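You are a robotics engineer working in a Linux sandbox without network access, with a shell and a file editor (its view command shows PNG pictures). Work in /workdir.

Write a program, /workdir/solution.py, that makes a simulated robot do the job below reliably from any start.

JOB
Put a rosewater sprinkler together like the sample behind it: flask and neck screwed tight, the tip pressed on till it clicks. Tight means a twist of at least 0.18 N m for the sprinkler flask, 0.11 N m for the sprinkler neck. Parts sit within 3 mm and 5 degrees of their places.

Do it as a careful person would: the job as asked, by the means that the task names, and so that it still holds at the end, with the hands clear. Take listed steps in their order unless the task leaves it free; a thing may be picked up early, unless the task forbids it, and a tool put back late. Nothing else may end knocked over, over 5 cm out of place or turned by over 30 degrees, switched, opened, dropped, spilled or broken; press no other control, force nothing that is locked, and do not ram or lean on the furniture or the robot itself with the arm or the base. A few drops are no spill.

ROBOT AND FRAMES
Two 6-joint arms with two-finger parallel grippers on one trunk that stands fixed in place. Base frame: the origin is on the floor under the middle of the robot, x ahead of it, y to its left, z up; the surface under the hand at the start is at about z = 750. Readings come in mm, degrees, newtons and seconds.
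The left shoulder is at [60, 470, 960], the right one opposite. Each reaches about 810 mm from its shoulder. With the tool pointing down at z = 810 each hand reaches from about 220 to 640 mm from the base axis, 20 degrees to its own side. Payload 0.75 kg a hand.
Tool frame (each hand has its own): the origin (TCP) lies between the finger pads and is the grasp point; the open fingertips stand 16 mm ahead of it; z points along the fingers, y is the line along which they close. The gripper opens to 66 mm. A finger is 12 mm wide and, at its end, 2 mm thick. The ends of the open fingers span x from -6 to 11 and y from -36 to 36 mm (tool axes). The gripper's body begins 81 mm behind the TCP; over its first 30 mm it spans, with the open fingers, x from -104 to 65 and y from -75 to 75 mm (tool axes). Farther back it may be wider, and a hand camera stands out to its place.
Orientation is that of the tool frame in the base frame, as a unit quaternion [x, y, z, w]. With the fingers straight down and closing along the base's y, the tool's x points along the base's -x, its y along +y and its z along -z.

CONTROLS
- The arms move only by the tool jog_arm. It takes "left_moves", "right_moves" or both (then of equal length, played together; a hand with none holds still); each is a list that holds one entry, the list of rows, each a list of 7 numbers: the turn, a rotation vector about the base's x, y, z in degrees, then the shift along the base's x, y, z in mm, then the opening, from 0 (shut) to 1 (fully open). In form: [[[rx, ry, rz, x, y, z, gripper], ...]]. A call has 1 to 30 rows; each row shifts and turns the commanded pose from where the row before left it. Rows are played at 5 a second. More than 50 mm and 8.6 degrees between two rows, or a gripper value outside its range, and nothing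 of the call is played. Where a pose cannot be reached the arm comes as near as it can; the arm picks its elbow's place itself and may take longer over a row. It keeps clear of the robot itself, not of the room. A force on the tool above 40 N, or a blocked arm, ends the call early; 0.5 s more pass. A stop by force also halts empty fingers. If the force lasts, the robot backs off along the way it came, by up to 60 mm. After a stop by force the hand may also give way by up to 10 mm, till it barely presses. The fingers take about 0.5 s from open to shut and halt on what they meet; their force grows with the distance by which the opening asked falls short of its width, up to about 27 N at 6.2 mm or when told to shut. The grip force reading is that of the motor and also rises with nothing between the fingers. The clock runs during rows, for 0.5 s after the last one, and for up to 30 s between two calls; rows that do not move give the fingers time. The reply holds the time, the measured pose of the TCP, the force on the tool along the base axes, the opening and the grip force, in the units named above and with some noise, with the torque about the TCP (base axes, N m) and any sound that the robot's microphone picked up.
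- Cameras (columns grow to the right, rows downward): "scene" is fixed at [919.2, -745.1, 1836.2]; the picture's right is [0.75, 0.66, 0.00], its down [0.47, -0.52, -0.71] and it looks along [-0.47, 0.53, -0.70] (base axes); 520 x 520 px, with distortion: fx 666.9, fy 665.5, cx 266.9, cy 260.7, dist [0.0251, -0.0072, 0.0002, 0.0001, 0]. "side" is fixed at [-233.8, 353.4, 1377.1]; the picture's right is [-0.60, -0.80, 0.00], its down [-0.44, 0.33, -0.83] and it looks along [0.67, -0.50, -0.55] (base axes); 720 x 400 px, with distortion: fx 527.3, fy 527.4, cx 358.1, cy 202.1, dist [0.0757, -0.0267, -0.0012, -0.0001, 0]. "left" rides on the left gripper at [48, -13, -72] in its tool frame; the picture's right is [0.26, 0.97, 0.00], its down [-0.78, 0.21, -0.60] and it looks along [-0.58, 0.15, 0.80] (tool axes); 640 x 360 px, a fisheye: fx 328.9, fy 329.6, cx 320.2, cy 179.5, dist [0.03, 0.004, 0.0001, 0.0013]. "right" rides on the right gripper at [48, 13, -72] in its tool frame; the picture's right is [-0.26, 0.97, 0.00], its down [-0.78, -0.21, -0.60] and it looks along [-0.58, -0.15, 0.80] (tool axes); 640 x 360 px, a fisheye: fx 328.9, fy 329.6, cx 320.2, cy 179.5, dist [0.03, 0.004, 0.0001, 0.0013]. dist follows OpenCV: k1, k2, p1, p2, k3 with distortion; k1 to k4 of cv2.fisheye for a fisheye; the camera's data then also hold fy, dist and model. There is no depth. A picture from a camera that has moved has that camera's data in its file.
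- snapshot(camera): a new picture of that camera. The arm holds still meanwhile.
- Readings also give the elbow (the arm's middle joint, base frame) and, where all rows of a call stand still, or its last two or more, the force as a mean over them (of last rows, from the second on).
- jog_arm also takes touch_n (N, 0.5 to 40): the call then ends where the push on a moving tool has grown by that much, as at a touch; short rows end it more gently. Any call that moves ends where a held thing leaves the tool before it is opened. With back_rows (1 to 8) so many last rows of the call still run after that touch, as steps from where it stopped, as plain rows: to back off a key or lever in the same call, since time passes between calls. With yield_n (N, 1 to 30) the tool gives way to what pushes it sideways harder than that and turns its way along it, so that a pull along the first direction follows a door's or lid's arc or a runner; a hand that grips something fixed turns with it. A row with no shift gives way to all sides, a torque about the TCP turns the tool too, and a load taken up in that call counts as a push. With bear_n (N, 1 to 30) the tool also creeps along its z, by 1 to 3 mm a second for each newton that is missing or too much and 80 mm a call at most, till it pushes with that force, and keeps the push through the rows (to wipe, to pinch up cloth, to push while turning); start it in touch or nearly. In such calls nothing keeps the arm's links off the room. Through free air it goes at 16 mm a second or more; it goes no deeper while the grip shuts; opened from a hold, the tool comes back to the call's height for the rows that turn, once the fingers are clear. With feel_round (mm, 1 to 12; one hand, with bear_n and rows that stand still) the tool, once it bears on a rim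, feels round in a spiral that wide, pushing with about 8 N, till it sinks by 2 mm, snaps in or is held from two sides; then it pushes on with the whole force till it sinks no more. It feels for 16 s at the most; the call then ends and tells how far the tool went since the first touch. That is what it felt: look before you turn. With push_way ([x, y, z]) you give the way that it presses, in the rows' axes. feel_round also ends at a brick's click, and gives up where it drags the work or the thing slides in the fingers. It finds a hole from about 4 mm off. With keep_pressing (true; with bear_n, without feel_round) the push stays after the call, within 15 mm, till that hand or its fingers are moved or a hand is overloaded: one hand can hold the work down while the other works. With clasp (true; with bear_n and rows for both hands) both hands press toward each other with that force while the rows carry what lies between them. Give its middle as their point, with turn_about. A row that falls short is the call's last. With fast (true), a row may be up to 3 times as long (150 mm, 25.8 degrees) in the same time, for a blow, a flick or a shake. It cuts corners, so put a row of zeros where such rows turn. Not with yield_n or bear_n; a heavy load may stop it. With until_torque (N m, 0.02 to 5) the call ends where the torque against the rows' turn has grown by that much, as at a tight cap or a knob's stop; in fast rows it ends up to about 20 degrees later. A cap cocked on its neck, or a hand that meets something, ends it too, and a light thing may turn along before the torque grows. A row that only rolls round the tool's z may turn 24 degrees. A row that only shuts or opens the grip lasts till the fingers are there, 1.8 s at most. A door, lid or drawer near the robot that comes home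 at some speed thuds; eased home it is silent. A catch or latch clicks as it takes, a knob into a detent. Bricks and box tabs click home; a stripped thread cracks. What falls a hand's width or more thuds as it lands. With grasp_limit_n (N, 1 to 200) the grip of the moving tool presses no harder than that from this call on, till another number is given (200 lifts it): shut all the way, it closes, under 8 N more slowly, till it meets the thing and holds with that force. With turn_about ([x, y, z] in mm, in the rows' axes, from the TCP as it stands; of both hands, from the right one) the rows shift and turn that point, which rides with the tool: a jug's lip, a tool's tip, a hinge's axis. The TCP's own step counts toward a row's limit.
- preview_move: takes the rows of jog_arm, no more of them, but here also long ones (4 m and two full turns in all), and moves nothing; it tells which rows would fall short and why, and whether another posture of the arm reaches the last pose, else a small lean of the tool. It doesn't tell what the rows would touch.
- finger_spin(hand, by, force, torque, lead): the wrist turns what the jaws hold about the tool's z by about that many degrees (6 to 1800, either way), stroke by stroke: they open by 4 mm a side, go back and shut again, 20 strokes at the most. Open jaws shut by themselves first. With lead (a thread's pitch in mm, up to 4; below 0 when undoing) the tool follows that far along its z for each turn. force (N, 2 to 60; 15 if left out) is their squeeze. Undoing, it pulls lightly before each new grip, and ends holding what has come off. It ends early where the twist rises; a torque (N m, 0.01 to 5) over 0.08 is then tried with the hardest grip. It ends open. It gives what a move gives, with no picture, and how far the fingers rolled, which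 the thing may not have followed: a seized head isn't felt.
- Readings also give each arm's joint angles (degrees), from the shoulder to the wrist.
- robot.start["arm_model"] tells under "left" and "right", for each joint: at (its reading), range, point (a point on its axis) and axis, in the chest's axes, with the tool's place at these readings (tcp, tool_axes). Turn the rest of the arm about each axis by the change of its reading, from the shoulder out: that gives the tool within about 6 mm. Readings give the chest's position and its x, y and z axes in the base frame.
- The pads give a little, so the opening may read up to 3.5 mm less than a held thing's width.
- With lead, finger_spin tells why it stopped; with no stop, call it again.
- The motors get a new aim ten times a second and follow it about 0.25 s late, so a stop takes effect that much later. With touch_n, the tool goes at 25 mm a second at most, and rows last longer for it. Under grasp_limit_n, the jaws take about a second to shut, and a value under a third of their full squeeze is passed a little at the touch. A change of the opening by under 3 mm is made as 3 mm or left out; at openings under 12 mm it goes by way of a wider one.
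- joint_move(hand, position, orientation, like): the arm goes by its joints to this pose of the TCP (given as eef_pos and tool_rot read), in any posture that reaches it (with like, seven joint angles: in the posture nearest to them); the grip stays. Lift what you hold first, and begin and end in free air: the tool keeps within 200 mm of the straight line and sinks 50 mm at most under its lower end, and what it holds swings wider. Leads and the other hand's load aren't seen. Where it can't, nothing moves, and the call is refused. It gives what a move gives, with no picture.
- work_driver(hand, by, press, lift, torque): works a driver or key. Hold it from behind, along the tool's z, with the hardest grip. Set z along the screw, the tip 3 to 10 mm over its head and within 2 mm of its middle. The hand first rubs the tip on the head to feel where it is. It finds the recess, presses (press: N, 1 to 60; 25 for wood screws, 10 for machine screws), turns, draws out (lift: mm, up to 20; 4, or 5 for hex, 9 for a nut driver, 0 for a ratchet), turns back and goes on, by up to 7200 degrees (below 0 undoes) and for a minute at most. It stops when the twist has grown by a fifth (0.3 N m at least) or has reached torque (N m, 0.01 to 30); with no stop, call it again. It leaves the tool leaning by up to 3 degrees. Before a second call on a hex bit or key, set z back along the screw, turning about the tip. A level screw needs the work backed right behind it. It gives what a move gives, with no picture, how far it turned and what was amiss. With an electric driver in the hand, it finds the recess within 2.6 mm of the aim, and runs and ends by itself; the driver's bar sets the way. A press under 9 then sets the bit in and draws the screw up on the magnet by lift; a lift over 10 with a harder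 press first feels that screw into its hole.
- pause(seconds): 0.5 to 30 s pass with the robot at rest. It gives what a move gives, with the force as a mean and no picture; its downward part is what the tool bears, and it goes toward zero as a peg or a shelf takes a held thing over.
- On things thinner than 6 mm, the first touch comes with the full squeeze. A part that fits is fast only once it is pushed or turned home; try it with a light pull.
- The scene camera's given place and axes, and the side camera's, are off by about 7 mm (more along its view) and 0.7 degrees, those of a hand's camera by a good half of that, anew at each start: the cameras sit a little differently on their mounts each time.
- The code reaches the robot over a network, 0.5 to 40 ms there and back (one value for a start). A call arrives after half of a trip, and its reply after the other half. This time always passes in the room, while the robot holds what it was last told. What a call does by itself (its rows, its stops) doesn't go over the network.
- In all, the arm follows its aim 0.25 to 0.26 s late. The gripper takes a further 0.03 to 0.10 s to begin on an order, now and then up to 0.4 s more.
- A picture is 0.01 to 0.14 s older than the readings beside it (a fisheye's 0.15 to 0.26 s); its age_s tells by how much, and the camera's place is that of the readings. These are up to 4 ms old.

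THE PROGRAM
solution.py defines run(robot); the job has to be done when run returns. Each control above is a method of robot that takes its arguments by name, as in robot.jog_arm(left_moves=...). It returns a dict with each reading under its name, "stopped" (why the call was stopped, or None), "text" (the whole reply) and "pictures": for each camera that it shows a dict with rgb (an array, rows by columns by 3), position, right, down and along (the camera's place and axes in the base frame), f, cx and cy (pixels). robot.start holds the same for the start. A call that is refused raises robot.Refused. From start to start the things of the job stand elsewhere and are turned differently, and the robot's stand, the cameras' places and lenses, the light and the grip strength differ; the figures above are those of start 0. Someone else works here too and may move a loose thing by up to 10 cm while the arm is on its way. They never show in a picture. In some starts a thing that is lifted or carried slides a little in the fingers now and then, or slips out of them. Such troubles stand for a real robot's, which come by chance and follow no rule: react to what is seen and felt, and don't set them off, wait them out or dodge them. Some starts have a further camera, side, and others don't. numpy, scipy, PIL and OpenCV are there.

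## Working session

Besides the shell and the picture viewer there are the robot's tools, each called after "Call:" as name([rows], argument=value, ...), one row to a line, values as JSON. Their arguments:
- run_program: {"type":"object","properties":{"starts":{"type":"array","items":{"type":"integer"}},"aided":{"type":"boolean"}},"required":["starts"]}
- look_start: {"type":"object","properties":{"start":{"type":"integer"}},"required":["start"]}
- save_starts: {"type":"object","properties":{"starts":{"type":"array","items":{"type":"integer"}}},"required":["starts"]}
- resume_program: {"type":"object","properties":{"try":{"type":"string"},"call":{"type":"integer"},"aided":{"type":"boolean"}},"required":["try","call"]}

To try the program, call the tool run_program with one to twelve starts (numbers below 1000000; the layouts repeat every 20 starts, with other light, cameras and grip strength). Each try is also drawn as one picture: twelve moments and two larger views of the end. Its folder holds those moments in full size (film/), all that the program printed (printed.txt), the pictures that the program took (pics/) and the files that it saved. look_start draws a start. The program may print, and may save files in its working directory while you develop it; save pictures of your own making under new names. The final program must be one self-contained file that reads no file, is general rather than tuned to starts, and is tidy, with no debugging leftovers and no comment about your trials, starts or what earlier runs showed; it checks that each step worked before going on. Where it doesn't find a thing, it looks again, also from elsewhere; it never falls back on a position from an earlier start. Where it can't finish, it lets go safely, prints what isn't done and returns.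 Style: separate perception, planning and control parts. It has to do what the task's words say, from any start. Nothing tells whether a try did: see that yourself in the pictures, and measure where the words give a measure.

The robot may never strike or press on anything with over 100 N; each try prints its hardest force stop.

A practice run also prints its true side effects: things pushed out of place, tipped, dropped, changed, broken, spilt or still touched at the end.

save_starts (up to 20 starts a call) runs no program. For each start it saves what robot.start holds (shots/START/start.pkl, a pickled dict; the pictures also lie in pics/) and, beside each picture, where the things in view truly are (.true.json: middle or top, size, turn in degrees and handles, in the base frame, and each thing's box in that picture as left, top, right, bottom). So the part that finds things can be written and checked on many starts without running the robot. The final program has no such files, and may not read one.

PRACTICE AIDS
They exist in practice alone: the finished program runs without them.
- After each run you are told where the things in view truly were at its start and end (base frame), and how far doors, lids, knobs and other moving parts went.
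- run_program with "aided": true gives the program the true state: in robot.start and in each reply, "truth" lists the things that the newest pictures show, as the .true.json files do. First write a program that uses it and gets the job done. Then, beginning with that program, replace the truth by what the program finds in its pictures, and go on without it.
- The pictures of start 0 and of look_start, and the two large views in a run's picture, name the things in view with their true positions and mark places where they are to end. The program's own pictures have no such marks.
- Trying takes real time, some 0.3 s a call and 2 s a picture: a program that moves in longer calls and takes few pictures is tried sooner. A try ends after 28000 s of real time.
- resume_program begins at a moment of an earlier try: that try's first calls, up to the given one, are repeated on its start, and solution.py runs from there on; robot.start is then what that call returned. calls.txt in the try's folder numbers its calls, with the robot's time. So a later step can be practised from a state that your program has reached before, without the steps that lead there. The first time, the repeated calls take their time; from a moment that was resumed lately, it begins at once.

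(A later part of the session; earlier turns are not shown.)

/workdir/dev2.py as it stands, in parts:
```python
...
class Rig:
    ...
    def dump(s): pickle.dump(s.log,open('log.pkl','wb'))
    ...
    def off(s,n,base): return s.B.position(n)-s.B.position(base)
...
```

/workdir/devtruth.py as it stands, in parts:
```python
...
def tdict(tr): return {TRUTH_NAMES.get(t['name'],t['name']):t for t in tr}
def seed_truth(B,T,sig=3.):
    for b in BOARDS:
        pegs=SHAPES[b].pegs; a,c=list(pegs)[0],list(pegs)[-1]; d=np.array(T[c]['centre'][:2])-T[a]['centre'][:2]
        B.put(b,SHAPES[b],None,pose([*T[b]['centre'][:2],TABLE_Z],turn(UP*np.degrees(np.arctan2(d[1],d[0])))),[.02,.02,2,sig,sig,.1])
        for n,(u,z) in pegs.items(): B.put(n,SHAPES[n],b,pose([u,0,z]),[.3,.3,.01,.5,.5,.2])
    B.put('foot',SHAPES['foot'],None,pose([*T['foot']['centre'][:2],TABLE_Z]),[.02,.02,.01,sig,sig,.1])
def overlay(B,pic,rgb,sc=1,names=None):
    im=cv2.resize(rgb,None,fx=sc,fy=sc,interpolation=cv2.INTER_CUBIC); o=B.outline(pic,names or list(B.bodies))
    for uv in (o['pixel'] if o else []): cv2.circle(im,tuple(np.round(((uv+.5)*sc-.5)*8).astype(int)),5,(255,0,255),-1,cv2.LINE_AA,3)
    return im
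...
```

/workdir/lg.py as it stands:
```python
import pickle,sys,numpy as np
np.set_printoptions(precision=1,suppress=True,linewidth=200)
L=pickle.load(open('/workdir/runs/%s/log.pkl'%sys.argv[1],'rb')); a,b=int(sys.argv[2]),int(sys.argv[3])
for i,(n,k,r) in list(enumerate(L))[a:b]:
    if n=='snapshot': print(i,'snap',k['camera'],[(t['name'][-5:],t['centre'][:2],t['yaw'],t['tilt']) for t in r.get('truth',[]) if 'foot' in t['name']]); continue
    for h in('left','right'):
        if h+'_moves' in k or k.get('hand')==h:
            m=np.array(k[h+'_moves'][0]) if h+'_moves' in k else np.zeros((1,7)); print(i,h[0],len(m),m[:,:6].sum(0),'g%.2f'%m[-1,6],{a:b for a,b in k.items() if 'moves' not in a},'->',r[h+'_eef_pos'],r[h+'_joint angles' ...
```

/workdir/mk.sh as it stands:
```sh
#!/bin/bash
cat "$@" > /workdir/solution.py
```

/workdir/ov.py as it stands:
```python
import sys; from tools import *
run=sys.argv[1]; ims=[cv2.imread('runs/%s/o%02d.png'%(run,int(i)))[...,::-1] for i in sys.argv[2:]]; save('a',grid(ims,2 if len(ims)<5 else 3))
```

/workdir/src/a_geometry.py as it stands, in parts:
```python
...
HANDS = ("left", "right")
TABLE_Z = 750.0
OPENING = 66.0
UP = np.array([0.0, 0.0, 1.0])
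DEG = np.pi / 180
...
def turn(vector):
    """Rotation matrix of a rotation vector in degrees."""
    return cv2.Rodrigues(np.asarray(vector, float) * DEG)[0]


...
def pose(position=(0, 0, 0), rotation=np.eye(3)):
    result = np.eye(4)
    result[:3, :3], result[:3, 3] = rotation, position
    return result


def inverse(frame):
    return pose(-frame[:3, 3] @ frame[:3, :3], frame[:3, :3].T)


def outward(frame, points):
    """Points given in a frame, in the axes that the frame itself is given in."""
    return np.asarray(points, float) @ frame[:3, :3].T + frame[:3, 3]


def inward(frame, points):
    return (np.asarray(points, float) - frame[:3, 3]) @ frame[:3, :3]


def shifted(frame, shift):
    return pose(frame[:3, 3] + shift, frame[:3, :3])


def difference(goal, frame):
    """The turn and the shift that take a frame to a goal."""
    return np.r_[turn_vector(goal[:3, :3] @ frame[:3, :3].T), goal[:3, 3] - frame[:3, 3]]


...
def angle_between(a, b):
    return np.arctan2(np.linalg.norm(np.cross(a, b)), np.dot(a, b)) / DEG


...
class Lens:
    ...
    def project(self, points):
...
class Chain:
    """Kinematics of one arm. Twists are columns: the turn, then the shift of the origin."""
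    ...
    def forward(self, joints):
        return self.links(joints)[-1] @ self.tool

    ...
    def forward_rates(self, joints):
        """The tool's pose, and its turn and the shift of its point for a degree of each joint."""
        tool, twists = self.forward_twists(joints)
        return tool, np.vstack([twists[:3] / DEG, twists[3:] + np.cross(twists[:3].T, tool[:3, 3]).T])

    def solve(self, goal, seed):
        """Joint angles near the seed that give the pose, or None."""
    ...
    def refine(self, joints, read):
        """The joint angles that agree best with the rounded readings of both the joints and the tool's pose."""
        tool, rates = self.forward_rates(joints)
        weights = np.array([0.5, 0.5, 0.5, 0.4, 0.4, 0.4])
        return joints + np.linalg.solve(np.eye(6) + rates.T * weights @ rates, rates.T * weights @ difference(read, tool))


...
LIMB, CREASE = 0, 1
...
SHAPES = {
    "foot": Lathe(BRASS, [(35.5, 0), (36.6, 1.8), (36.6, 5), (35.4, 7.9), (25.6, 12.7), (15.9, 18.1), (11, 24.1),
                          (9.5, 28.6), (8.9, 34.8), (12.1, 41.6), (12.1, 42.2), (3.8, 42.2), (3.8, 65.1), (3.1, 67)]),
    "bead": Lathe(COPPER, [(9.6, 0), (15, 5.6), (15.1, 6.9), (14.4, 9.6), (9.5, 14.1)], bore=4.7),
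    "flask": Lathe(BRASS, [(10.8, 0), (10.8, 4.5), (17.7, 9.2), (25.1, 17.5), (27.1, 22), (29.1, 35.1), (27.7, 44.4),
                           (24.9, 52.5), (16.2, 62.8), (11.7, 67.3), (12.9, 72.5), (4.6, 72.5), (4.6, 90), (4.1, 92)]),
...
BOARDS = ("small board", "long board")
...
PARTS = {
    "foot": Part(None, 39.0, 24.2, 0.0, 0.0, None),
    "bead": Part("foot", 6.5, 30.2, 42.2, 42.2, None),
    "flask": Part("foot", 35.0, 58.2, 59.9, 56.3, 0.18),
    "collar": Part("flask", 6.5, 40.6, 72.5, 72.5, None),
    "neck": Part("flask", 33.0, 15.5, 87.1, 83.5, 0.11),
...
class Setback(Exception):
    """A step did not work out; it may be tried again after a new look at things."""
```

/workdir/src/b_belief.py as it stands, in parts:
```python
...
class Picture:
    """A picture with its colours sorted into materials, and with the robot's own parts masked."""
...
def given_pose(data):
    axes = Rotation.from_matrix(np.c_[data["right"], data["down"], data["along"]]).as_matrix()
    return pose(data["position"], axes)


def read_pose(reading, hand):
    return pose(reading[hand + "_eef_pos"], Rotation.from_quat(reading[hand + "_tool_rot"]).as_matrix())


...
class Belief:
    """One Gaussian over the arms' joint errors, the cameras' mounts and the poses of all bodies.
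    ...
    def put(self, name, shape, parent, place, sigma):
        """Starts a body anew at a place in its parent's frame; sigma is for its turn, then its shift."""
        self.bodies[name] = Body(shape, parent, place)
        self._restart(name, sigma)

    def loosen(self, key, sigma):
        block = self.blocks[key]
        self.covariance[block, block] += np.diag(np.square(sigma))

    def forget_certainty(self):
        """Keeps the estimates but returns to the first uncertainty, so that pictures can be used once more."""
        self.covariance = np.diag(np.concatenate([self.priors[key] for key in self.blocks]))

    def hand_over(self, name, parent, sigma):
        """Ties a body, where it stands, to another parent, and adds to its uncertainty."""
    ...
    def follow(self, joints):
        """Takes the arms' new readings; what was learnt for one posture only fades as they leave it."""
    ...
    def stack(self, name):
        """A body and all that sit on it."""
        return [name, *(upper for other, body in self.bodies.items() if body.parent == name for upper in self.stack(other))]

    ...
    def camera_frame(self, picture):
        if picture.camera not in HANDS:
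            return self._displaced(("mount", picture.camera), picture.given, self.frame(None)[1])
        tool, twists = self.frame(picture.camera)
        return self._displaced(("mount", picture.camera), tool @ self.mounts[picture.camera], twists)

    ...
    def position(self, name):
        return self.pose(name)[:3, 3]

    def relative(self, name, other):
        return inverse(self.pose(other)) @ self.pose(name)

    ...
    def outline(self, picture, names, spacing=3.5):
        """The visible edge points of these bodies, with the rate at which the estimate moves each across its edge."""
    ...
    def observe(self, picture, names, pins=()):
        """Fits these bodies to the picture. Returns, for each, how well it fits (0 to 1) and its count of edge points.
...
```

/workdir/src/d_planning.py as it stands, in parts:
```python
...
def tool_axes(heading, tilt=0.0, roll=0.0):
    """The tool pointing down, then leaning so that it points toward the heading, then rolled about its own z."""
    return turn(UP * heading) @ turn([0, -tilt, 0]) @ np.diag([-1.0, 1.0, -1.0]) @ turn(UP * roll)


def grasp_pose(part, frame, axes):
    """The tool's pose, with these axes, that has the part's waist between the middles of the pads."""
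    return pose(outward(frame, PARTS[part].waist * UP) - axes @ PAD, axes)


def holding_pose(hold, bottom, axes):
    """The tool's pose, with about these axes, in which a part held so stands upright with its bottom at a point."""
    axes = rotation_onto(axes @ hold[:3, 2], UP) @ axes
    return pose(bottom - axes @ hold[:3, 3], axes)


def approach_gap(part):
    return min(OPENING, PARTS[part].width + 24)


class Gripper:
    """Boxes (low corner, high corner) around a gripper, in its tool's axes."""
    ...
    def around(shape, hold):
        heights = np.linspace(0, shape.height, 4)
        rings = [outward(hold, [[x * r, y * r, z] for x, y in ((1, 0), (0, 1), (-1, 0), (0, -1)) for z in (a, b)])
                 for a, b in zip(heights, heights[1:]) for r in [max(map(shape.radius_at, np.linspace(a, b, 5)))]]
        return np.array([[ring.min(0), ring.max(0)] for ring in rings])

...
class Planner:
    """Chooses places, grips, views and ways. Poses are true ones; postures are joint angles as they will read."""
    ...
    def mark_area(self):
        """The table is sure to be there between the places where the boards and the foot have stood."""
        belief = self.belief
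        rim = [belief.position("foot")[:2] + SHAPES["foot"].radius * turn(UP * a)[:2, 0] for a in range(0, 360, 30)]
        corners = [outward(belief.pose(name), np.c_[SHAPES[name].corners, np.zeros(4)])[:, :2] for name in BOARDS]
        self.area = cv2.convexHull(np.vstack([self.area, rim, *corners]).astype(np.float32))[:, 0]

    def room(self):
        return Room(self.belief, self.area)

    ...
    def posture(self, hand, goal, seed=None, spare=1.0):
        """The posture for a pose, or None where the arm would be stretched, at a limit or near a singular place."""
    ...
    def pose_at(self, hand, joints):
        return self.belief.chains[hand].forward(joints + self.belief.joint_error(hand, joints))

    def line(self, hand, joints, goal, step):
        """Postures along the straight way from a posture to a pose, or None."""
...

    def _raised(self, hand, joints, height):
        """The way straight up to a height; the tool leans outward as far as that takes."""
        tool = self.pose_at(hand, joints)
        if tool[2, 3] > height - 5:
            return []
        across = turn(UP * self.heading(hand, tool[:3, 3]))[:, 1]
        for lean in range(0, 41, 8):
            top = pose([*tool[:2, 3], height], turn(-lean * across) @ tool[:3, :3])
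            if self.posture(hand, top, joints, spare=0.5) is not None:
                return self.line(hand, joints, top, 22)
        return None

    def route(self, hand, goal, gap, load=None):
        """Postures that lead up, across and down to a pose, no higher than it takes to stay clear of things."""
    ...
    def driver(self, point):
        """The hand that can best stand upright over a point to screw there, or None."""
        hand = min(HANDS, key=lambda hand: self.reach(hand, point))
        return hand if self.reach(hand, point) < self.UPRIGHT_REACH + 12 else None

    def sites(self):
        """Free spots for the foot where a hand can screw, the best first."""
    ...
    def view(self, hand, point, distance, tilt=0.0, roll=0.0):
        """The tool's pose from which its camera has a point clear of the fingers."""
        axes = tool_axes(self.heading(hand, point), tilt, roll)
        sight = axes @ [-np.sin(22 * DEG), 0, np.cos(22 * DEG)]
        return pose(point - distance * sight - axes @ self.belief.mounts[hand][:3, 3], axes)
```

```bash
cd /workdir; cat > src/c_eyes.py <<'E'


class Eyes:
    """Keeps the belief up to date with the robot's readings and pictures."""

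    def __init__(self, robot):
        self.robot, self.belief = robot, Belief(robot.start)
        self.note(robot.start)

    def note(self, reply):
        self.reading = reply
        self.belief.follow({hand: chain.refine(np.array(reply[hand + "_joint angles"])[Chain.MOVING], read_pose(reply, hand))
                            for hand, chain in self.belief.chains.items()})

    def picture(self, camera):
        belief = self.belief
        data = self.robot.snapshot(camera=camera)["pictures"][camera]
        joints = dict(belief.joints)
        if camera in HANDS:
            joints[camera] = belief.chains[camera].refine(joints[camera], given_pose(data) @ inverse(belief.mounts[camera]))
            belief.follow(joints)
        return Picture(camera, data, joints, {hand: self.reading[hand + "_finger_gap"] for hand in HANDS})

    def look(self, camera):
        return self.belief.observe(self.picture(camera), list(self.belief.bodies))
E
cat > src/e_control.py <<'E'


# ======================================================================== control: one arm

class Arm:
    """Drives one arm to true poses, making up for the sag and the dead bands of its soft joints."""
    DEAD_BAND = np.array([0.14, 0.85, 0.2, 0.08, 0.15, 0.1])
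    FINEST = np.array([0.04, 0.06, 0.06, 0.08, 0.08, 0.1])
    STIFFNESS = np.array([1.5, 3.5, 3.5, 0.5, 1.2, 0.3])

    def __init__(self, hand, robot, eyes, planner):
        self.hand, self.robot, self.eyes, self.planner = hand, robot, eyes, planner
        self.belief, self.chain = eyes.belief, eyes.belief.chains[hand]
        side = 1 if hand == "left" else -1
        self.home = pose([250, 300 * side, 1080], tool_axes(-40 * side))
        self.command = read_pose(eyes.reading, hand)
        self.sag = np.array([0.0, -1.0, -0.3, 0.0, 0.0, 0.0])
        self.opening = min(1.0, self.read("finger_gap") / OPENING)

    def read(self, name):
        return self.eyes.reading[self.hand + "_" + name]

    @property
    def joints(self):
        return self.belief.joints[self.hand]

    @property
    def tool(self):
        return self.belief.pose(self.hand)

    def begin(self):
        """Goes home by its joints, after which the commanded pose is known exactly."""
        self.eyes.note(self.robot.joint_move(hand=self.hand, position=self.home[:3, 3].tolist(),
                                             orientation=Rotation.from_matrix(self.home[:3, :3]).as_quat().tolist()))
        self.command = self.home

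    def _play(self, commands, rest=0, **options):
        """Plays commanded poses as rows, then so many rows that stand still. Returns why it was stopped, if it was."""
        commands = [*commands, *[[self.command, *commands][-1]] * rest]
        for first in range(0, len(commands), 30):
            batch = [self.command, *commands[first:first + 30]]
            rows = [[*difference(b, a).tolist(), self.opening] for a, b in zip(batch, batch[1:])]
            reply = self.robot.jog_arm(**{self.hand + "_moves": [rows]}, **options)
            self.eyes.note(reply)
            self.command = batch[-1]
            if reply["stopped"]:
                measured = "now the measured one" in reply["text"]
                self.command = read_pose(reply, self.hand) if measured else self.chain.forward(self.joints + self.sag)
                return reply["stopped"]
        return None

    def _follow(self, path, push=0.0, free=True, rest=0):
        if path is None:
            raise Setback(f"the {self.hand} hand finds no way")
        path = np.array(path)
        steps = np.diff([self.joints, *path], axis=0)
        bend = self.chain.forward_rates(path[-1])[1][5] / DEG / 1000 * -push / self.STIFFNESS
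        ways = np.where(np.abs(bend) > 0.05, np.sign(bend), np.clip(steps * len(path) / self.FINEST, -1, 1))
        aims = [self.command, *(self.chain.forward(aim) for aim in path + self.sag + bend + ways * self.DEAD_BAND)]
        commands = []
        for a, b in zip(aims, aims[1:]):
            change = difference(b, a)
            count = int(max(np.linalg.norm(change[3:]) / 45, np.linalg.norm(change[:3]) / 8)) + 1
            commands += [pose(a[:3, 3] + share * change[3:], turn(share * change[:3]) @ a[:3, :3])
                         for share in np.arange(1, count + 1) / count]
        stopped = self._play(commands, rest)
        if stopped:
            raise Setback(f"the {self.hand} arm was stopped: {stopped}")
        if free:
            gain = 0.8 if np.abs(steps[:, :5].sum(0)).max() > 4 else 0.35
            self.sag = np.clip(self.sag + gain * np.abs(ways[-1]) * (path[-1] - self.joints), -4, 4)

    def go(self, goal, step=12.0, **manner):
        """Goes straight to a pose; push (N) adds a downward force, and free tells that nothing is being touched."""
        self._follow(self.planner.line(self.hand, self.joints, goal, step), **manner)

    def travel(self, goal, load=None):
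        """Goes to a pose over whatever is in the way and comes to rest there."""
        self._follow(self.planner.route(self.hand, goal, self.read("finger_gap"), load), rest=2)

    def settle(self, goal, tolerance=0.6, tries=5):
        """Corrects until the tool is at a pose."""
        for _ in range(tries):
            miss = difference(goal, self.tool)
            if np.linalg.norm(miss[3:5]) < tolerance and abs(miss[5]) < 2 * tolerance and np.abs(miss[:2]).max() < tolerance:
                return
            self.go(goal, step=4.0)

    def press(self, force, goal=None):
        """Bears down with about this force where the tool stands; zero takes the force off."""
        self.go(self.tool if goal is None else goal, push=force, free=False, rest=1)

    def roll(self, angle, step=20.0, **options):
        """Turns the tool about its own z. Returns why it was stopped, if it was."""
        count = int(abs(angle) / step) + 1
        return self._play([self.command @ pose(rotation=turn(UP * angle * k / count)) for k in range(1, count + 1)], **options)

    def set_gap(self, gap):
        self.opening = float(min(1.0, gap / OPENING))
        self._play([], rest=4)


# ======================================================================== control: the job

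class Assembler:
    """Carries out the steps of the job and checks each of them."""
    ON_PEG = (0.3, 0.3, 0.01, 0.5, 0.5, 0.2)
    ON_TABLE = (0.02, 0.02, 0.01, 2.0, 2.0, 0.1)
    ON_STUD = (0.7, 0.7, 0.01, 0.4, 0.4, 1.5)
    IN_HAND = (1.5, 1.5, 0.01, 0.8, 0.8, 0.7)
    NUDGED = (0, 0, 0, 1.5, 1.5, 0)
    STROKE_START, STROKE_END = 160.0, -130.0

    def __init__(self, robot):
        self.eyes = Eyes(robot)
        self.belief = self.eyes.belief
        self.planner = Planner(self.belief)
        self.arms = {hand: Arm(hand, robot, self.eyes, self.planner) for hand in HANDS}

    def load(self, hand):
        held = [name for name, body in self.belief.bodies.items() if body.parent == hand]
        return Gripper.around(SHAPES[held[0]], self.belief.relative(held[0], hand)) if held else None

    def use(self, hand):
        """The arm of a hand, with the other one out of its way."""
        for other, arm in self.arms.items():
            if other != hand and np.linalg.norm((arm.tool - arm.home)[:3, 3]) > 40:
                arm.travel(arm.home, self.load(other))
        return self.arms[hand]

    def height(self, part):
        return self.belief.relative(part, PARTS[part].base)[2, 3]

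    # ---------------------------------------------------------------- taking

    def close_in(self, arm, part, axes):
        """Comes down around a standing part, looking on the way, and shuts the fingers on it."""
        def grasp(rise):
            return shifted(grasp_pose(part, self.belief.pose(part), axes), rise * UP)
        for rise in (22, 7):
            arm.go(grasp(rise), rest=2)
            self.eyes.look(arm.hand)
        arm.settle(grasp(0))
        arm.set_gap(0)
        self.check_grip(arm, part)

    def check_grip(self, arm, part):
        if not -4.5 < arm.read("finger_gap") - PARTS[part].width < 1.5:
            raise Setback(f"the {part} is not in the {arm.hand} hand")

    def hover(self, arm, part, axes):
        """Goes with open fingers to just over a part, and looks at it."""
        arm.set_gap(approach_gap(part))
        top = max(self.belief.position(name)[2] + SHAPES[name].height for name in self.belief.stack(part))
        grasp = grasp_pose(part, self.belief.pose(part), axes)
        arm.travel(self.planner.above(arm.hand, grasp, max(top + 35, grasp[2, 3] + 60)))
        self.eyes.look(arm.hand)

    def take(self, part, bottom):
        grip = self.planner.grip(part, bottom)
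        if grip is None:
            raise Setback(f"no grip for the {part} is in reach")
        _, hand, axes = grip
        arm = self.use(hand)
        self.hover(arm, part, axes)
        self.close_in(arm, part, axes)
        self.belief.hand_over(part, hand, self.IN_HAND)
        self.eyes.look(hand)
        arm.go(shifted(arm.tool, 26 * UP), step=5, free=False, rest=2)
        self.check_grip(arm, part)
        self.belief.loosen(part, self.IN_HAND)
        self.eyes.look(hand)
        return arm

    # ---------------------------------------------------------------- putting

    def carry(self, arm, part, bottom):
        """Brings a held part upright to a point; returns the tool's axes there."""
        putting = self.planner.putting(arm.hand, part, self.belief.relative(part, arm.hand), bottom, self.planner.room())
        if putting is None:
            raise Setback(f"the {part} cannot be put down as it is held")
        return putting[1]

    def let_go(self, arm, part):
        arm.press(0)
        arm.set_gap(approach_gap(part))
        top = max(self.belief.position(name)[2] + SHAPES[name].height for name in self.belief.stack(part))
        arm.go(shifted(arm.tool, 12 * UP), step=6, free=False)
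        arm.go(self.planner.above(arm.hand, arm.tool, max(top + 25, arm.tool[2, 3] + 15)), rest=2)

    def move_foot(self, site):
        arm = self.take("foot", site)
        axes = self.carry(arm, "foot", site)

        def over(height):
            return holding_pose(self.belief.relative("foot", arm.hand), site + height * UP, axes)
        arm.travel(over(20), self.load(arm.hand))
        self.check_grip(arm, "foot")
        self.belief.loosen("foot", self.IN_HAND)
        self.eyes.look(arm.hand)
        arm.go(over(5), step=5)
        arm.go(over(-2), step=2, free=False)
        self.belief.put("foot", SHAPES["foot"], None, pose([*self.belief.position("foot")[:2], TABLE_Z]), self.ON_TABLE)
        self.let_go(arm, "foot")
        self.eyes.look(arm.hand)

    def put_on(self, arm, part):
        """Lowers a held part over the stud of its base until it rests."""
        belief, base, rest = self.belief, PARTS[part].base, PARTS[part].loose
        entry = SHAPES[base].height
        axes = self.carry(arm, part, belief.position(base) + rest * UP)

        def over(height):
            return holding_pose(belief.relative(part, arm.hand), outward(belief.pose(base), height * UP), axes)
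        arm.travel(self.planner.above(arm.hand, over(entry), over(entry + 25)[2, 3]), self.load(arm.hand))
        for _ in range(5):
            self.check_grip(arm, part)
            belief.loosen(part, self.IN_HAND)
            belief.loosen("foot", self.NUDGED)
            self.eyes.look(arm.hand)
            arm.go(over(entry + 9), step=6, rest=2)
            self.eyes.look(arm.hand)
            arm.go(over(entry + 5), step=2, rest=2)
            self.eyes.look(arm.hand)
            arm.settle(over(entry + 3))
            stalls = 0
            while stalls < 4 and self.height(part) > rest + 0.8:
                before = self.height(part)
                arm.go(over(max(before - (2.5 if before > entry - 5 else 5), rest - 1)), step=1.5,
                       push=1.5 * stalls, free=before > entry + 2.5)
                stalls = stalls + 1 if before - self.height(part) < 0.7 else 0
                self.trace(arm, part)
            if self.height(part) < rest + 2:
                return
            arm.go(over(entry + 12), step=3, free=False, rest=2)
        raise Setback(f"the {part} does not go onto the {base}")

    def seat(self, part, height):
        self.belief.put(part, SHAPES[part], PARTS[part].base, pose(height * UP), self.ON_STUD)
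        self.belief.loosen("foot", self.NUDGED)

    # ---------------------------------------------------------------- screwing

    def screw(self, part, holder):
        hand = self.planner.driver(self.belief.position("foot"))
        holding = holder.hand == hand and angle_between(holder.tool[:3, 2], -UP) < 2.5
        if not holding:
            self.let_go(holder, part)
            self.eyes.look(holder.hand)
            self.trace(holder, part)
        arm, turned = self.use(hand), 0.0
        heading = self.planner.heading(hand, self.belief.position("foot"))
        if not holding:
            self.hover(arm, part, tool_axes(heading))
        for _ in range(9):
            if not holding:
                arm.go(shifted(grasp_pose(part, self.belief.pose(part), tool_axes(heading + arm.joints[5])), 26 * UP))
                arm.roll(arm.joints[5] - self.STROKE_START)
                self.close_in(arm, part, tool_axes(heading + self.STROKE_START))
            holding, start = False, arm.joints[5]
            arm.press(6)
            self.trace(arm, part)
            tight = arm.roll(start - self.STROKE_END, until_torque=0.08) and self.tighten(arm, part)
            turned += start - arm.joints[5]
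            self.trace(arm, part, turned)
            self.belief.loosen("foot", self.NUDGED)
            self.belief.loosen(part, (0, 0, 0, 0, 0, 1.0))
            if tight:
                self.let_go(arm, part)
                self.eyes.look(hand)
                self.trace(arm, part)
                return
            arm.press(0)
            arm.set_gap(approach_gap(part))
            arm.go(shifted(arm.tool, 10 * UP), step=6, free=False)
        raise Setback(f"the {part} does not get tight")

    def tighten(self, arm, part):
        arm.press(6)
        for _ in range(10):
            arm.roll(3.0)
            self.trace(arm, part)
        return True

    def trace(self, *args):
        pass
E
python3 - <<'E'
s=open('/workdir/src/d_planning.py').read()
s=s.replace('''    def _raised(self, hand, joints, height):
        """The way straight up to a height; the tool leans outward as far as that takes."""
        tool = self.pose_at(hand, joints)
        if tool[2, 3] > height - 5:
            return []
        across = turn(UP * self.heading(hand, tool[:3, 3]))[:, 1]
        for lean in range(0, 41, 8):
            top = pose([*tool[:2, 3], height], turn(-lean * across) @ tool[:3, :3])
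            if self.posture(hand, top, joints, spare=0.5) is not None:
                return self.line(hand, joints, top, 22)
        return None
''','''    def above(self, hand, tool, height):
        """The pose at a height straight over another, leaning outward as far as it takes to reach there."""
        across = turn(UP * self.heading(hand, tool[:3, 3]))[:, 1]
        for lean in range(0, 41, 5):
            top = pose([*tool[:2, 3], height], turn(-lean * across) @ tool[:3, :3])
            if self.posture(hand, top, spare=0.7) is not None:
                break
        return top

    def _raised(self, hand, joints, height):
        tool = self.pose_at(hand, joints)
        return [] if tool[2, 3] > height - 5 else self.line(hand, joints, self.above(hand, tool, height), 22)
''')
open('/workdir/src/d_planning.py','w').write(s)
E
cat > dev3.py <<'E'

import pickle,time,traceback
class Spy:
    """robot proxy that logs calls"""
    def __init__(s,robot): s.r=robot; s.start=robot.start; s.Refused=robot.Refused; s.log=[('start',{},robot.start)]; s.T=tdict(robot.start.get('truth',[])); s.rgb=None; s.notes=[]
    def __getattr__(s,name):
        def f(**k):
            r=getattr(s.r,name)(**k); s.log.append((name,k,{a:b for a,b in r.items() if a!='pictures'})); s.T.update(tdict(r.get('truth',[])))
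            if name=='snapshot': s.rgb=r['pictures'][k['camera']]['rgb']
            else:
                x=' | '.join(l for l in r['text'].split('\n') if not l.startswith(('left_','right_','clock','chest','left joints','right joints','stops so')))
                if x: print('   !#%d'%(len(s.log)-1),x[:260])
            return r
        return f
NPIC=[0]
def spy_on(robot):
    R=Spy(robot); look0=Eyes.look; pic0=Eyes.picture
    def picture(s,c): s.lastpic=pic0(s,c); NPIC[0]+=1; return s.lastpic
    def look(s,c,*a,**k):
        fit=look0(s,c,*a,**k); B=s.belief; held=[n for n,b in B.bodies.items() if b.parent==c]
        print('  look',NPIC[0],'#%d'%(len(R.log)-1),c[0],' '.join('%s:%.2f'%(k[:4],v[0]) for k,v in fit.items() if v[1]>8),*['hold %s %s'%(B.relative(n,c)[:3,3],B.relative(n,c)[:2,2]*57.3) for n in held])
        cv2.imwrite('o%02d.jpg'%NPIC[0],overlay(B,s.lastpic,R.rgb)[...,::-1]); return fit
    Eyes.look=look; Eyes.picture=picture
    def trace(s,arm,part,*x):
        B=s.belief; rel=B.relative(part,PARTS[part].base); t=R.T.get(part)
        print('    ',part,'#%d'%(len(R.log)-1),'rel',rel[:3,3],'tilt %.1f'%angle_between(rel[:3,2],UP),'z %.1f roll %.1f lag %.1f'%(arm.tool[2,3],arm.joints[5],arm.chain.solve(arm.command,arm.joints)[5]-arm.joints[5]),'F',arm.read('force'),'Tz',arm.read('torque')[2],'gap',arm.read('finger_gap'),*x,'' if t is None else 'T y%d t%d z%d'%(t['yaw'],t['tilt'],t['foot_top_z'][0]))
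    Assembler.trace=trace
    return R
def coarse_pin(B,pic,names,rng=70):
    o=B.outline(pic,names,6); 
    if o is None: return []
    k=(o['name']!='fingers')&(o['kind']==LIMB)
    if k.sum()<25: return []
    G=np.pad(cv2.GaussianBlur(pic.materials[...,:4],(0,0),1.5),((rng+5,rng+5),(rng+5,rng+5),(0,0)),'edge'); sc=0
    for uv,n,m in zip(o['pixel'][k],o['normal'][k],o['material'][k]):
        for sg in(1,-1):
            a=np.round(uv-sg*3*n).astype(int)+5; sc=sc+sg*G[a[1]:a[1]+2*rng+1:2,a[0]:a[0]+2*rng+1:2,m]
    i=np.unravel_index(sc.argmax(),sc.shape); sh=np.array(i[::-1])*2.-rng
    if sc.max()/k.sum()<.25: return []
    return [(names[0],np.zeros(3),pic.lens.project(inward(B.camera_frame(pic)[0],B.position(names[0])))+sh)]
def dev_survey(A,R):
    B=A.belief; P=A.planner; seed_truth(B,R.T); P.mark_area(); pics=[]
    for arm in A.arms.values(): arm.begin()
    for h,b in zip(HANDS,BOARDS):
        p=(2*B.position(b)+B.position('foot'))/3; arm=A.use(h)
        for i,(dist,dy,tl) in enumerate([(330,0,0),(300,35,15),(280,-35,0),(250,0,25)]):
            arm.travel(P.view(h,p,dist,tl,dy)); pic=A.eyes.picture(h); pics.append(pic)
            B.observe(pic,list(B.bodies),[x for b in BOARDS for x in coarse_pin(B,pic,[b,*SHAPES[b].pegs])] if i<2 else [])
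    q=dict(B.joints); B.forget_certainty()
    for pic in pics: B.follow(pic.joints); B.observe(pic,list(B.bodies))
    B.follow(q)
E
cat > e11.py <<'E'
def run(robot):
    R=spy_on(robot); A=Assembler(R); B=A.belief; P=A.planner
    try:
        dev_survey(A,R); site=P.sites()[0]; print('site',site,B.position('foot'))
        if np.linalg.norm(site-B.position('foot'))>1: A.move_foot(site)
        for part in list(PARTS)[1:]:
            p=PARTS[part]; arm=A.take(part,B.position(p.base)+p.loose*UP); print('TOOK',part,arm.hand); A.put_on(arm,part); A.seat(part,p.loose)
            if p.twist: A.screw(part,arm)
            elif part=='tip':
                A.eyes.look(arm.hand); T=arm.tool
                for F in(3,6,9,12,15,18,21):
                    arm.press(F,pose([*T[:2,3],arm.tool[2,3]],T[:3,:3])); A.trace(arm,part,F,arm.tool[:2,3]-T[:2,3])
                A.let_go(arm,part); A.eyes.look(arm.hand); A.trace(arm,part)
            else: A.let_go(arm,part); A.eyes.look(arm.hand); A.trace(arm,part)
        A.use(None)
    finally: pickle.dump(R.log,open('log.pkl','wb'))
E
./mk.sh src/a_geometry.py src/b_belief.py src/c_eyes.py src/d_planning.py src/e_control.py devtruth.py dev3.py e11.py
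```

```text
(no output)
```

Call:
run_program(starts=[0,4], aided=true)

```text
start 0: the program crashed; ended at 121 s after 59 calls; force stops 0; side effects: sp bead is still touched; picture: runs/023_start0/film.png
truly, at the start (base frame, mm): sprinkler foot middle [413.0, 57.0, 783.0], turned 80.0 degrees; copper bead middle [344.0, -173.0, 777.0], turned 89.0 degrees; green petal collar middle [376.0, 181.0, 775.0], turned 82.0 degrees; sprinkler flask middle [388.0, 270.0, 808.0], turned 82.0 degrees; sprinkler neck middle [343.0, -233.0, 811.0], turned 89.0 degrees; pierced sprinkler tip middle [344.0, -113.0, 776.0], turned 89.0 degrees; long peg board middle [344.0, -173.0, 764.0], turned -91.0 degrees; sample sign middle [511.0, 54.0, 769.0], turned -65.0 degrees; water jug middle [400.0, -400.0, 855.0], turned -70.0 degrees; small peg board middle [382.0, 226.0, 764.0], turned -98.0 degrees; sample sprinkler middle [674.0, 107.0, 879.0], turned 65.0 degrees
truly, at the end (base frame, mm): sprinkler foot middle [413.0, 57.0, 783.0], turned 80.0 degrees; copper bead middle [411.0, 50.0, 849.0], turned -133.0 degrees; green petal collar middle [376.0, 181.0, 775.0], turned 82.0 degrees; sprinkler flask middle [388.0, 270.0, 808.0], turned 82.0 degrees; sprinkler neck middle [342.0, -232.0, 811.0], turned 89.0 degrees; pierced sprinkler tip middle [344.0, -112.0, 776.0], turned 89.0 degrees; sample sign middle [511.0, 54.0, 769.0], turned -65.0 degrees; small peg board middle [382.0, 226.0, 764.0], turned -98.0 degrees; long peg board middle [343.0, -172.0, 764.0], turned -91.0 degrees; sample sprinkler middle [674.0, 107.0, 879.0], turned 65.0 degrees; water jug middle [400.0, -400.0, 855.0], turned -70.0 degrees; white paper wrapper middle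 [721.0, 222.0, 751.0], its own corners [[725.0, 197.0, 750.0], [744.0, 233.0, 750.0], [717.0, 247.0, 750.0], [699.0, 212.0, 750.0]], 100% lying open; red and green broom middle [765.0, -71.0, 774.0], turned 16.0 degrees
 long:0.53 neck:0.41 bead:0.18 tip:0.20 hold [ 2.27 -0.05 11.08] [-34.39   1.1 ]
TOOK bead left
  look 14 #43 l smal:0.56 coll:0.19 flas:0.19 bead:0.30 foot:0.43 hold [ 2.54  0.48 10.9 ] [-35.2    1.95]
  look 15 #45 l smal:0.55 coll:0.20 flas:0.18 bead:0.31 foot:0.42 hold [ 2.69  0.41 10.69] [-35.51   2.39]
  look 16 #47 l smal:0.54 coll:0.20 flas:0.21 bead:0.31 foot:0.40 hold [ 2.82  0.35 10.51] [-35.69   2.56]
     bead #49 rel [ 0.77 -0.4  67.3 ] tilt 0.3 z 827.3 roll 115.7 lag 0.3 F [1.8, -2.9, 1.5] Tz 0.08 gap 28.1 T y-157 t5 z817
     bead #50 rel [ 0.26 -0.67 67.01] tilt 0.3 z 827.0 roll 115.7 lag 0.4 F [-2.6, 4.5, 1.8] Tz 0.01 gap 28.1 T y-157 t5 z816
     bead #51 rel [ 0.06 -0.54 65.82] tilt 0.1 z 825.8 roll 115.8 lag 0.4 F [-3.6, 7.5, 5.9] Tz -0.02 gap 28.1 T y-157 t5 z815
     bead #52 rel [ 0.19 -0.8  65.86] tilt 0.2 z 825.8 roll 115.8 lag 0.4 F [-8.3, 12.9, 3.6] Tz -0.1 gap 28.1 T y-157 t6 z815
     bead #53 rel [-0.41 -0.37 64.42] tilt 0.3 z 824.3 roll 115.9 lag 0.3 F [-0.3, -4.1, 5.4] Tz 0.1 gap 27.3 T y-159 t14 z813
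     bead #54 rel [-0.78 -0.38 62.39] tilt 0.1 z 822.3 roll 115.9 lag 0.3 F [-1.2, 1.8, -0.9] Tz 0.05 gap 11.0 T y-132 t85 z810
     bead #55 rel [-0.31 -0.68 61.69] tilt 0.0 z 821.6 roll 115.9 lag 0.5 F [-1.1, 0.9, 5.1] Tz 0.11 gap 11.0 T y-132 t85 z809
     bead #56 rel [-0.18 -1.1  61.53] tilt 0.4 z 821.5 roll 116.3 lag 0.3 F [0.8, -5.1, 9.9] Tz 0.15 gap 11.0 T y-131 t85 z809
     bead #57 rel [ 0.03 -1.89 61.14] tilt 0.6 z 821.1 roll 116.4 lag 0.1 F [0.6, -4.4, 12.1] Tz 0.12 gap 11.0 T y-132 t84 z809
     bead #58 rel [ 0.42 -2.53 60.53] tilt 0.7 z 820.5 roll 116.4 lag 0.1 F [2.6, -9.4, 15.0] Tz 0.13 gap 10.7 T y-133 t84 z809
Traceback (most recent call last):
  File "solution.py", line 1327, in run
    p=PARTS[part]; arm=A.take(part,B.position(p.base)+p.loose*UP); print('TOOK',part,arm.hand); A.put_on(arm,part); A.seat(part,p.loose)
                                                                                                ~~~~~~~~^^^^^^^^^^
  File "solution.py", line 1185, in put_on
    self.check_grip(arm, part)
    ~~~~~~~~~~~~~~~^^^^^^^^^^^
  File "solution.py", line 1117, in check_grip
    raise Setback(f"the {part} is not in the {arm.hand} hand")
<run_path>.Setback: the bead is not in the left hand

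start 4: the program crashed; ended at 91 s after 41 calls; force stops 1, the hardest at 40 N; side effects: sp foot is still touched; picture: runs/023_start4/film.png
truly, at the start (base frame, mm): sprinkler foot middle [462.0, -33.0, 783.0], turned 68.0 degrees; copper bead middle [350.0, -215.0, 777.0], turned 111.0 degrees; green petal collar middle [382.0, 145.0, 775.0], turned 57.0 degrees; sprinkler flask middle [432.0, 221.0, 808.0], turned 57.0 degrees; sprinkler neck middle [372.0, -270.0, 811.0], turned 111.0 degrees; pierced sprinkler tip middle [328.0, -159.0, 776.0], turned 111.0 degrees; small peg board middle [407.0, 183.0, 764.0], turned -123.0 degrees; sample sign middle [527.0, 163.0, 769.0], turned -95.0 degrees; long peg board middle [350.0, -215.0, 764.0], turned -69.0 degrees; water jug middle [400.0, -450.0, 855.0], turned -70.0 degrees; sample sprinkler middle [670.0, 55.0, 879.0], turned 70.0 degrees; white paper wrapper middle [721.0, 172.0, 751.0], its own corners [[725.0, 147.0, 750.0], [744.0, 182.0, 750.0], [717.0, 197.0, 750.0], [699.0, 161.0, 750.0]], 100% lying open
truly, at the end (base frame, mm): sprinkler foot middle [441.0, -37.0, 788.0], turned 64.0 degrees; copper bead middle [350.0, -215.0, 777.0], turned 111.0 degrees; green petal collar middle [382.0, 145.0, 775.0], turned 57.0 degrees; sprinkler flask middle [432.0, 221.0, 808.0], turned 57.0 degrees; sprinkler neck middle [372.0, -270.0, 811.0], turned 111.0 degrees; pierced sprinkler tip middle [328.0, -159.0, 776.0], turned 111.0 degrees; long peg board middle [350.0, -215.0, 764.0], turned -69.0 degrees; sample sign middle [527.0, 163.0, 769.0], turned -95.0 degrees; small peg board middle [407.0, 183.0, 764.0], turned -123.0 degrees; sample sprinkler middle [670.0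, 55.0, 879.0], turned 70.0 degrees; white paper wrapper middle [721.0, 172.0, 751.0], its own corners [[725.0, 147.0, 750.0], [744.0, 182.0, 750.0], [717.0, 197.0, 750.0], [699.0, 161.0, 750.0]], 100% lying open; red and green broom middle [765.0, -121.0, 774.0], turned 16.0 degrees; water jug middle [400.0, -450.0, 855.0], turned -70.0 degrees
site [365.09 -33.21 750.  ] [458.68 -32.84 749.99]
  look 9 #27 r smal:0.44 flas:0.20 foot:0.33 fing:0.63
  look 10 #29 r smal:0.48 foot:0.33 fing:0.62
  look 11 #31 r smal:0.46 flas:0.09 foot:0.31 fing:0.62
  look 12 #38 r smal:0.40 foot:0.35 hold [ 0.6   0.12 46.01] [-0.16 -0.12]
  look 13 #40 r smal:0.46 foot:0.35 hold [ 0.66  0.14 45.94] [-0.15 -0.13]
   !#41 stopped in row 6 (right hand): the force on the tool passed its limit at 40 N (the readings are from after the stop); the commanded pose is now the measured one
Traceback (most recent call last):
  File "solution.py", line 1325, in run
    if np.linalg.norm(site-B.position('foot'))>1: A.move_foot(site)
                                                  ~~~~~~~~~~~^^^^^^
  File "solution.py", line 1165, in move_foot
    arm.travel(over(20), self.load(arm.hand))
    ~~~~~~~~~~^^^^^^^^^^^^^^^^^^^^^^^^^^^^^^^
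  File "solution.py", line 1047, in travel
    self._follow(self.planner.route(self.hand, goal, self.read("finger_gap"), load), rest=2)
    ~~~~~~~~~~~~^^^^^^^^^^^^^^^^^^^^^^^^^^^^^^^^^^^^^^^^^^^^^^^^^^^^^^^^^^^^^^^^^^^^^^^^^^^^
  File "solution.py", line 1036, in _follow
    raise Setback(f"the {self.hand} arm was stopped: {stopped}")
<run_path>.Setback: the right arm was stopped: stopped in row 6 (right hand): the force on the tool passed its limit at 40 N (the readings are from after the stop); the commanded pose is now the measured one
```

```bash
cd /workdir; cut -c1-200 runs/023_start0/printed.txt
```

```text
site [411.04  56.14 749.97] [411.04  56.14 749.97]
  look 9 #27 l long:0.57 neck:0.46 bead:0.63 tip:0.18 fing:0.65
  look 10 #29 l long:0.53 neck:0.47 bead:0.57 tip:0.31 fing:0.62
  look 11 #31 l long:0.49 neck:0.46 bead:0.43 tip:0.26 fing:0.62
  look 12 #38 l long:0.47 neck:0.43 bead:0.16 tip:0.19 hold [ 2.34  0.15 11.12] [-34.08   0.32]
  look 13 #40 l long:0.53 neck:0.41 bead:0.18 tip:0.20 hold [ 2.27 -0.05 11.08] [-34.39   1.1 ]
TOOK bead left
  look 14 #43 l smal:0.56 coll:0.19 flas:0.19 bead:0.30 foot:0.43 hold [ 2.54  0.48 10.9 ] [-35.2    1.95]
  look 15 #45 l smal:0.55 coll:0.20 flas:0.18 bead:0.31 foot:0.42 hold [ 2.69  0.41 10.69] [-35.51   2.39]
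  look 16 #47 l smal:0.54 coll:0.20 flas:0.21 bead:0.31 foot:0.40 hold [ 2.82  0.35 10.51] [-35.69   2.56]
     bead #49 rel [ 0.77 -0.4  67.3 ] tilt 0.3 z 827.3 roll 115.7 lag 0.3 F [1.8, -2.9, 1.5] Tz 0.08 gap 28.1 T y-157 t5 z817
     bead #50 rel [ 0.26 -0.67 67.01] tilt 0.3 z 827.0 roll 115.7 lag 0.4 F [-2.6, 4.5, 1.8] Tz 0.01 gap 28.1 T y-157 t5 z816
     bead #51 rel [ 0.06 -0.54 65.82] tilt 0.1 z 825.8 roll 115.8 lag 0.4 F [-3.6, 7.5, 5.9] Tz -0.02 gap 28.1 T y-157 t5 z815
     bead #52 rel [ 0.19 -0.8  65.86] tilt 0.2 z 825.8 roll 115.8 lag 0.4 F [-8.3, 12.9, 3.6] Tz -0.1 gap 28.1 T y-157 t6 z815
     bead #53 rel [-0.41 -0.37 64.42] tilt 0.3 z 824.3 roll 115.9 lag 0.3 F [-0.3, -4.1, 5.4] Tz 0.1 gap 27.3 T y-159 t14 z813
     bead #54 rel [-0.78 -0.38 62.39] tilt 0.1 z 822.3 roll 115.9 lag 0.3 F [-1.2, 1.8, -0.9] Tz 0.05 gap 11.0 T y-132 t85 z810
     bead #55 rel [-0.31 -0.68 61.69] tilt 0.0 z 821.6 roll 115.9 lag 0.5 F [-1.1, 0.9, 5.1] Tz 0.11 gap 11.0 T y-132 t85 z809
     bead #56 rel [-0.18 -1.1  61.53] tilt 0.4 z 821.5 roll 116.3 lag 0.3 F [0.8, -5.1, 9.9] Tz 0.15 gap 11.0 T y-131 t85 z809
     bead #57 rel [ 0.03 -1.89 61.14] tilt 0.6 z 821.1 roll 116.4 lag 0.1 F [0.6, -4.4, 12.1] Tz 0.12 gap 11.0 T y-132 t84 z809
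     bead #58 rel [ 0.42 -2.53 60.53] tilt 0.7 z 820.5 roll 116.4 lag 0.1 F [2.6, -9.4, 15.0] Tz 0.13 gap 10.7 T y-133 t84 z809
Traceback (most recent call last):
  File "solution.py", line 1327, in run
    p=PARTS[part]; arm=A.take(part,B.position(p.base)+p.loose*UP); print('TOOK',part,arm.hand); A.put_on(arm,part); A.seat(part,p.loose)
                                                                                                ~~~~~~~~^^^^^^^^^^
  File "solution.py", line 1185, in put_on
    self.check_grip(arm, part)
    ~~~~~~~~~~~~~~~^^^^^^^^^^^
  File "solution.py", line 1117, in check_grip
    raise Setback(f"the {part} is not in the {arm.hand} hand")
<run_path>.Setback: the bead is not in the left hand
```

```bash
cd /workdir; export OMP_NUM_THREADS=1; python3 lg.py 023_start4 26 42; python3 - <<'E'
import pickle,numpy as np
np.set_printoptions(precision=1,suppress=True,linewidth=200)
L=pickle.load(open('/workdir/runs/023_start4/log.pkl','rb')); print(np.array(L[41][1]['right_moves'][0]))
E
python3 lg.py 023_start0 26 49; sed -i 's/png/jpg/' ov.py; python3 ov.py 023_start0 11 12 13 16
```

```text
26 r 5 [-1.1  0.6  1.8 -1.2  2.4 -4.6] g0.73 {} -> [460.9, -31.5, 849.2] -37.5 [-3.6, -3.5, 0.2] 48.0 
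27 snap right [(' foot', [462.0, -33.0], 68.0, 0)]
28 r 5 [  1.2  -0.1   0.5   1.6   0.  -30.4] g0.73 {} -> [454.9, -33.8, 804.2] -38.3 [2.4, 2.2, -3.0] 48.0 
29 snap right [(' foot', [462.0, -33.0], 68.0, 0)]
30 r 3 [ 0.7 -0.8  0.1  4.9  3.  -3.2] g0.73 {} -> [460.1, -29.3, 812.9] -38.3 [-8.2, -9.0, 1.2] 48.0 
31 snap right [(' foot', [462.0, -33.0], 68.0, 0)]
32 r 4 [ -0.3   0.5   0.   -1.2  -1.  -12.3] g0.73 {} -> [462.6, -27.3, 808.1] -38.6 [0.7, 0.2, 3.0] 48.0 
33 r 3 [-0.4  0.2  0.1 -2.4  0.4 -3.9] g0.73 {} -> [461.8, -28.5, 803.2] -38.6 [-3.6, -5.5, 1.3] 48.0 
34 r 2 [-0.2  0.1  0.  -1.1 -0.2 -2.1] g0.73 {} -> [460.9, -29.3, 798.6] -38.6 [-10.2, -11.7, 0.8] 48.0 
35 r 1 [ 1.2 -1.1 -0.   2.5  2.7 17.3] g0.73 {} -> [462.1, -28.8, 802.8] -38.6 [-3.1, -4.5, -2.1] 48.0 
36 r 2 [-0.   0.2  0.  -1.2 -0.2 -2.1] g0.73 {} -> [460.5, -30.4, 797.5] -38.6 [12.1, 13.8, -3.6] 48.0 
37 r 4 [0. 0. 0. 0. 0. 0.] g0.00 {} -> [459.5, -30.2, 797.5] -38.6 [0.3, 1.8, 0.3] 23.0 
38 snap right [(' foot', [461.0, -33.0], 68.0, 0)]
39 r 8 [ 0.1  0.  -0.   0.4 -1.2 28.2] g0.00 {} -> [457.7, -32.1, 814.4] -38.6 [-1.0, -1.5, -9.3] 23.0 
40 snap right [(' foot', [459.0, -35.0], 68.0, 2)]
41 r 29 [ -0.2   2.2 -32.6 -95.4  -2.  -27.2] g0.00 {} -> [440.2, -34.2, 801.8] -32.8 [-4.9, -6.1, -2.8] 23.2 stopped in row 6 (right hand): the force on the tool passed its limit 
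[[ -1.    0.8   0.   -3.1  -2.   10.7   0. ]
 [ -0.    0.1  -1.3  -3.2   1.   -2.    0. ]
 [  0.1  -0.   -1.3  -3.1   1.2   0.1   0. ]
 [  0.1  -0.   -1.3  -3.1   1.1   0.1   0. ]
 [  0.1  -0.   -1.3  -3.2   1.    0.1   0. ]
 [  0.1   0.   -1.3  -3.3   0.9   0.    0. ]
 [  0.1   0.   -1.3  -3.3   0.8   0.    0. ]
 [  0.1   0.   -1.3  -3.4   0.7   0.    0. ]
 [  0.1   0.   -1.3  -3.4   0.6  -0.    0. ]
 [  0.1   0.   -1.3  -3.5   0.5  -0.    0. ]
 [  0.1   0.   -1.3  -3.5   0.4  -0.    0. ]
 [  0.1   0.   -1.3  -3.6   0.3  -0.1   0. ]
 [  0.1   0.   -1.3  -3.6   0.2  -0.1   0. ]
 [  0.1   0.   -1.3  -3.7   0.2  -0.1   0. ]
 [  0.1   0.   -1.3  -3.7   0.1  -0.1   0. ]
 [  0.1   0.   -1.3  -3.8  -0.   -0.1   0. ]
 [  0.1   0.   -1.3  -3.8  -0.1  -0.1   0. ]
 [  0.1   0.   -1.3  -3.9  -0.2  -0.2   0. ]
 [  0.1   0.   -1.3  -3.9  -0.3  -0.2   0. ]
 [  0.1   0.   -1.3  -4.   -0.4  -0.2   0. ]
 [  0.1   0.   -1.3  -4.   -0.5  -0.2   0. ]
 [  0.1   0.   -1.3  -4.   -0.6  -0.2   0. ]
 [  0.1   0.   -1.3  -4.1  -0.7  -0.3   0. ]
 [  0.1   0.   -1.3  -4.1  -0.8  -0.3   0. ]
 [  0.1   0.   -1.3  -4.1  -0.9  -0.3   0. ]
 [  0.1   0.   -1.3  -4.2  -1.   -0.3   0. ]
 [ -1.4   1.   -0.1  -0.7  -3.2 -33.4   0. ]
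 [  0.    0.    0.    0.    0.    0.    0. ]
 [  0.    0.    0.    0.    0.    0.    0. ]]
26 l 24 [ -12.9   -7.3  -10.6  -31.9 -179.3 -151.3] g0.82 {} -> [332.2, -171.0, 827.3] 2.9 [-5.2, 12.7, 1.7] 53.9 
27 snap left [(' foot', [413.0, 57.0], 80.0, 0)]
28 l 4 [ -1.1  -0.6   0.5  10.1   2.6 -25. ] g0.82 {} -> [341.6, -171.0, 806.5] 2.0 [-2.2, 4.4, 1.8] 53.9 
29 snap left [(' foot', [413.0, 57.0], 80.0, 0)]
30 l 4 [ -0.1  -0.1  -0.2  -3.9  -1.9 -13.2] g0.82 {} -> [340.4, -171.4, 793.8] 2.5 [-1.1, 3.2, 2.2] 53.9 
31 snap left [(' foot', [413.0, 57.0], 80.0, 0)]
32 l 2 [-0.  -0.1 -0.2 -0.3 -0.1 -6.8] g0.82 {} -> [341.4, -172.6, 789.1] 2.4 [2.0, -1.6, 2.0] 53.9 
33 l 1 [ 0.1  0.1 -0.1 -0.5  0.1  2.9] g0.82 {} -> [341.4, -172.4, 788.8] 2.4 [1.4, -1.4, 0.7] 53.9 
34 l 1 [-0.   0.  -0.1 -0.4 -0.1  1. ] g0.82 {} -> [338.9, -171.4, 785.7] 2.0 [-1.0, 2.5, -0.1] 53.9 
35 l 1 [-0.6 -0.1  0.5  4.4 -0.5  4.7] g0.82 {} -> [339.2, -171.2, 786.6] 2.3 [-4.5, 9.6, 0.1] 53.9 
36 l 1 [ 0.  -0.1 -0.1 -0.1  0.6 -2.6] g0.82 {} -> [339.4, -172.0, 786.3] 2.3 [2.7, -6.9, -0.4] 53.9 
37 l 4 [ 0. -0. -0.  0.  0.  0.] g0.00 {} -> [339.6, -171.4, 785.4] 2.0 [-0.5, 1.5, 0.5] 28.4 
38 snap left [(' foot', [413.0, 57.0], 80.0, 0)]
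39 l 8 [-1.2 -0.7 -0.3 -0.9 -3.3 40.7] g0.00 {} -> [339.0, -169.5, 804.9] 1.3 [3.8, -9.4, -5.2] 28.4 
40 snap left [(' foot', [413.0, 57.0], 80.0, 0)]
41 l 30 [ 24.4   2.6 106.4  65.7 212.2  18.7] g0.00 {} -> [406.0, 33.7, 850.5] 106.7 [-0.2, -0.8, 0.7] 28.1 
42 l 5 [ 1.  -3.8  8.1  1.1 14.3 -3.8] g0.00 {} -> [406.5, 48.9, 849.6] 115.2 [1.2, -4.0, 0.6] 28.1 
43 snap left [(' foot', [413.0, 57.0], 80.0, 0)]
44 l 5 [  1.7  -0.6   0.8   0.3  -0.2 -11.4] g0.00 {} -> [408.4, 50.9, 836.6] 115.7 [-5.7, 13.0, 0.1] 28.1 
45 snap left [(' foot', [413.0, 57.0], 80.0, 0)]
46 l 5 [ 0.7  0.2 -0.1 -0.7 -0.1 -4. ] g0.00 {} -> [407.5, 51.0, 833.3] 115.4 [-4.3, 8.3, 1.0] 28.1 
47 snap left [(' foot', [413.0, 57.0], 80.0, 0)]
48 l 1 [ 0.1 -0.1  0.2  0.1 -0.2 -2.1] g0.00 {} -> [407.8, 50.6, 830.1] 115.4 [-5.2, 8.2, 0.9] 28.1 
```

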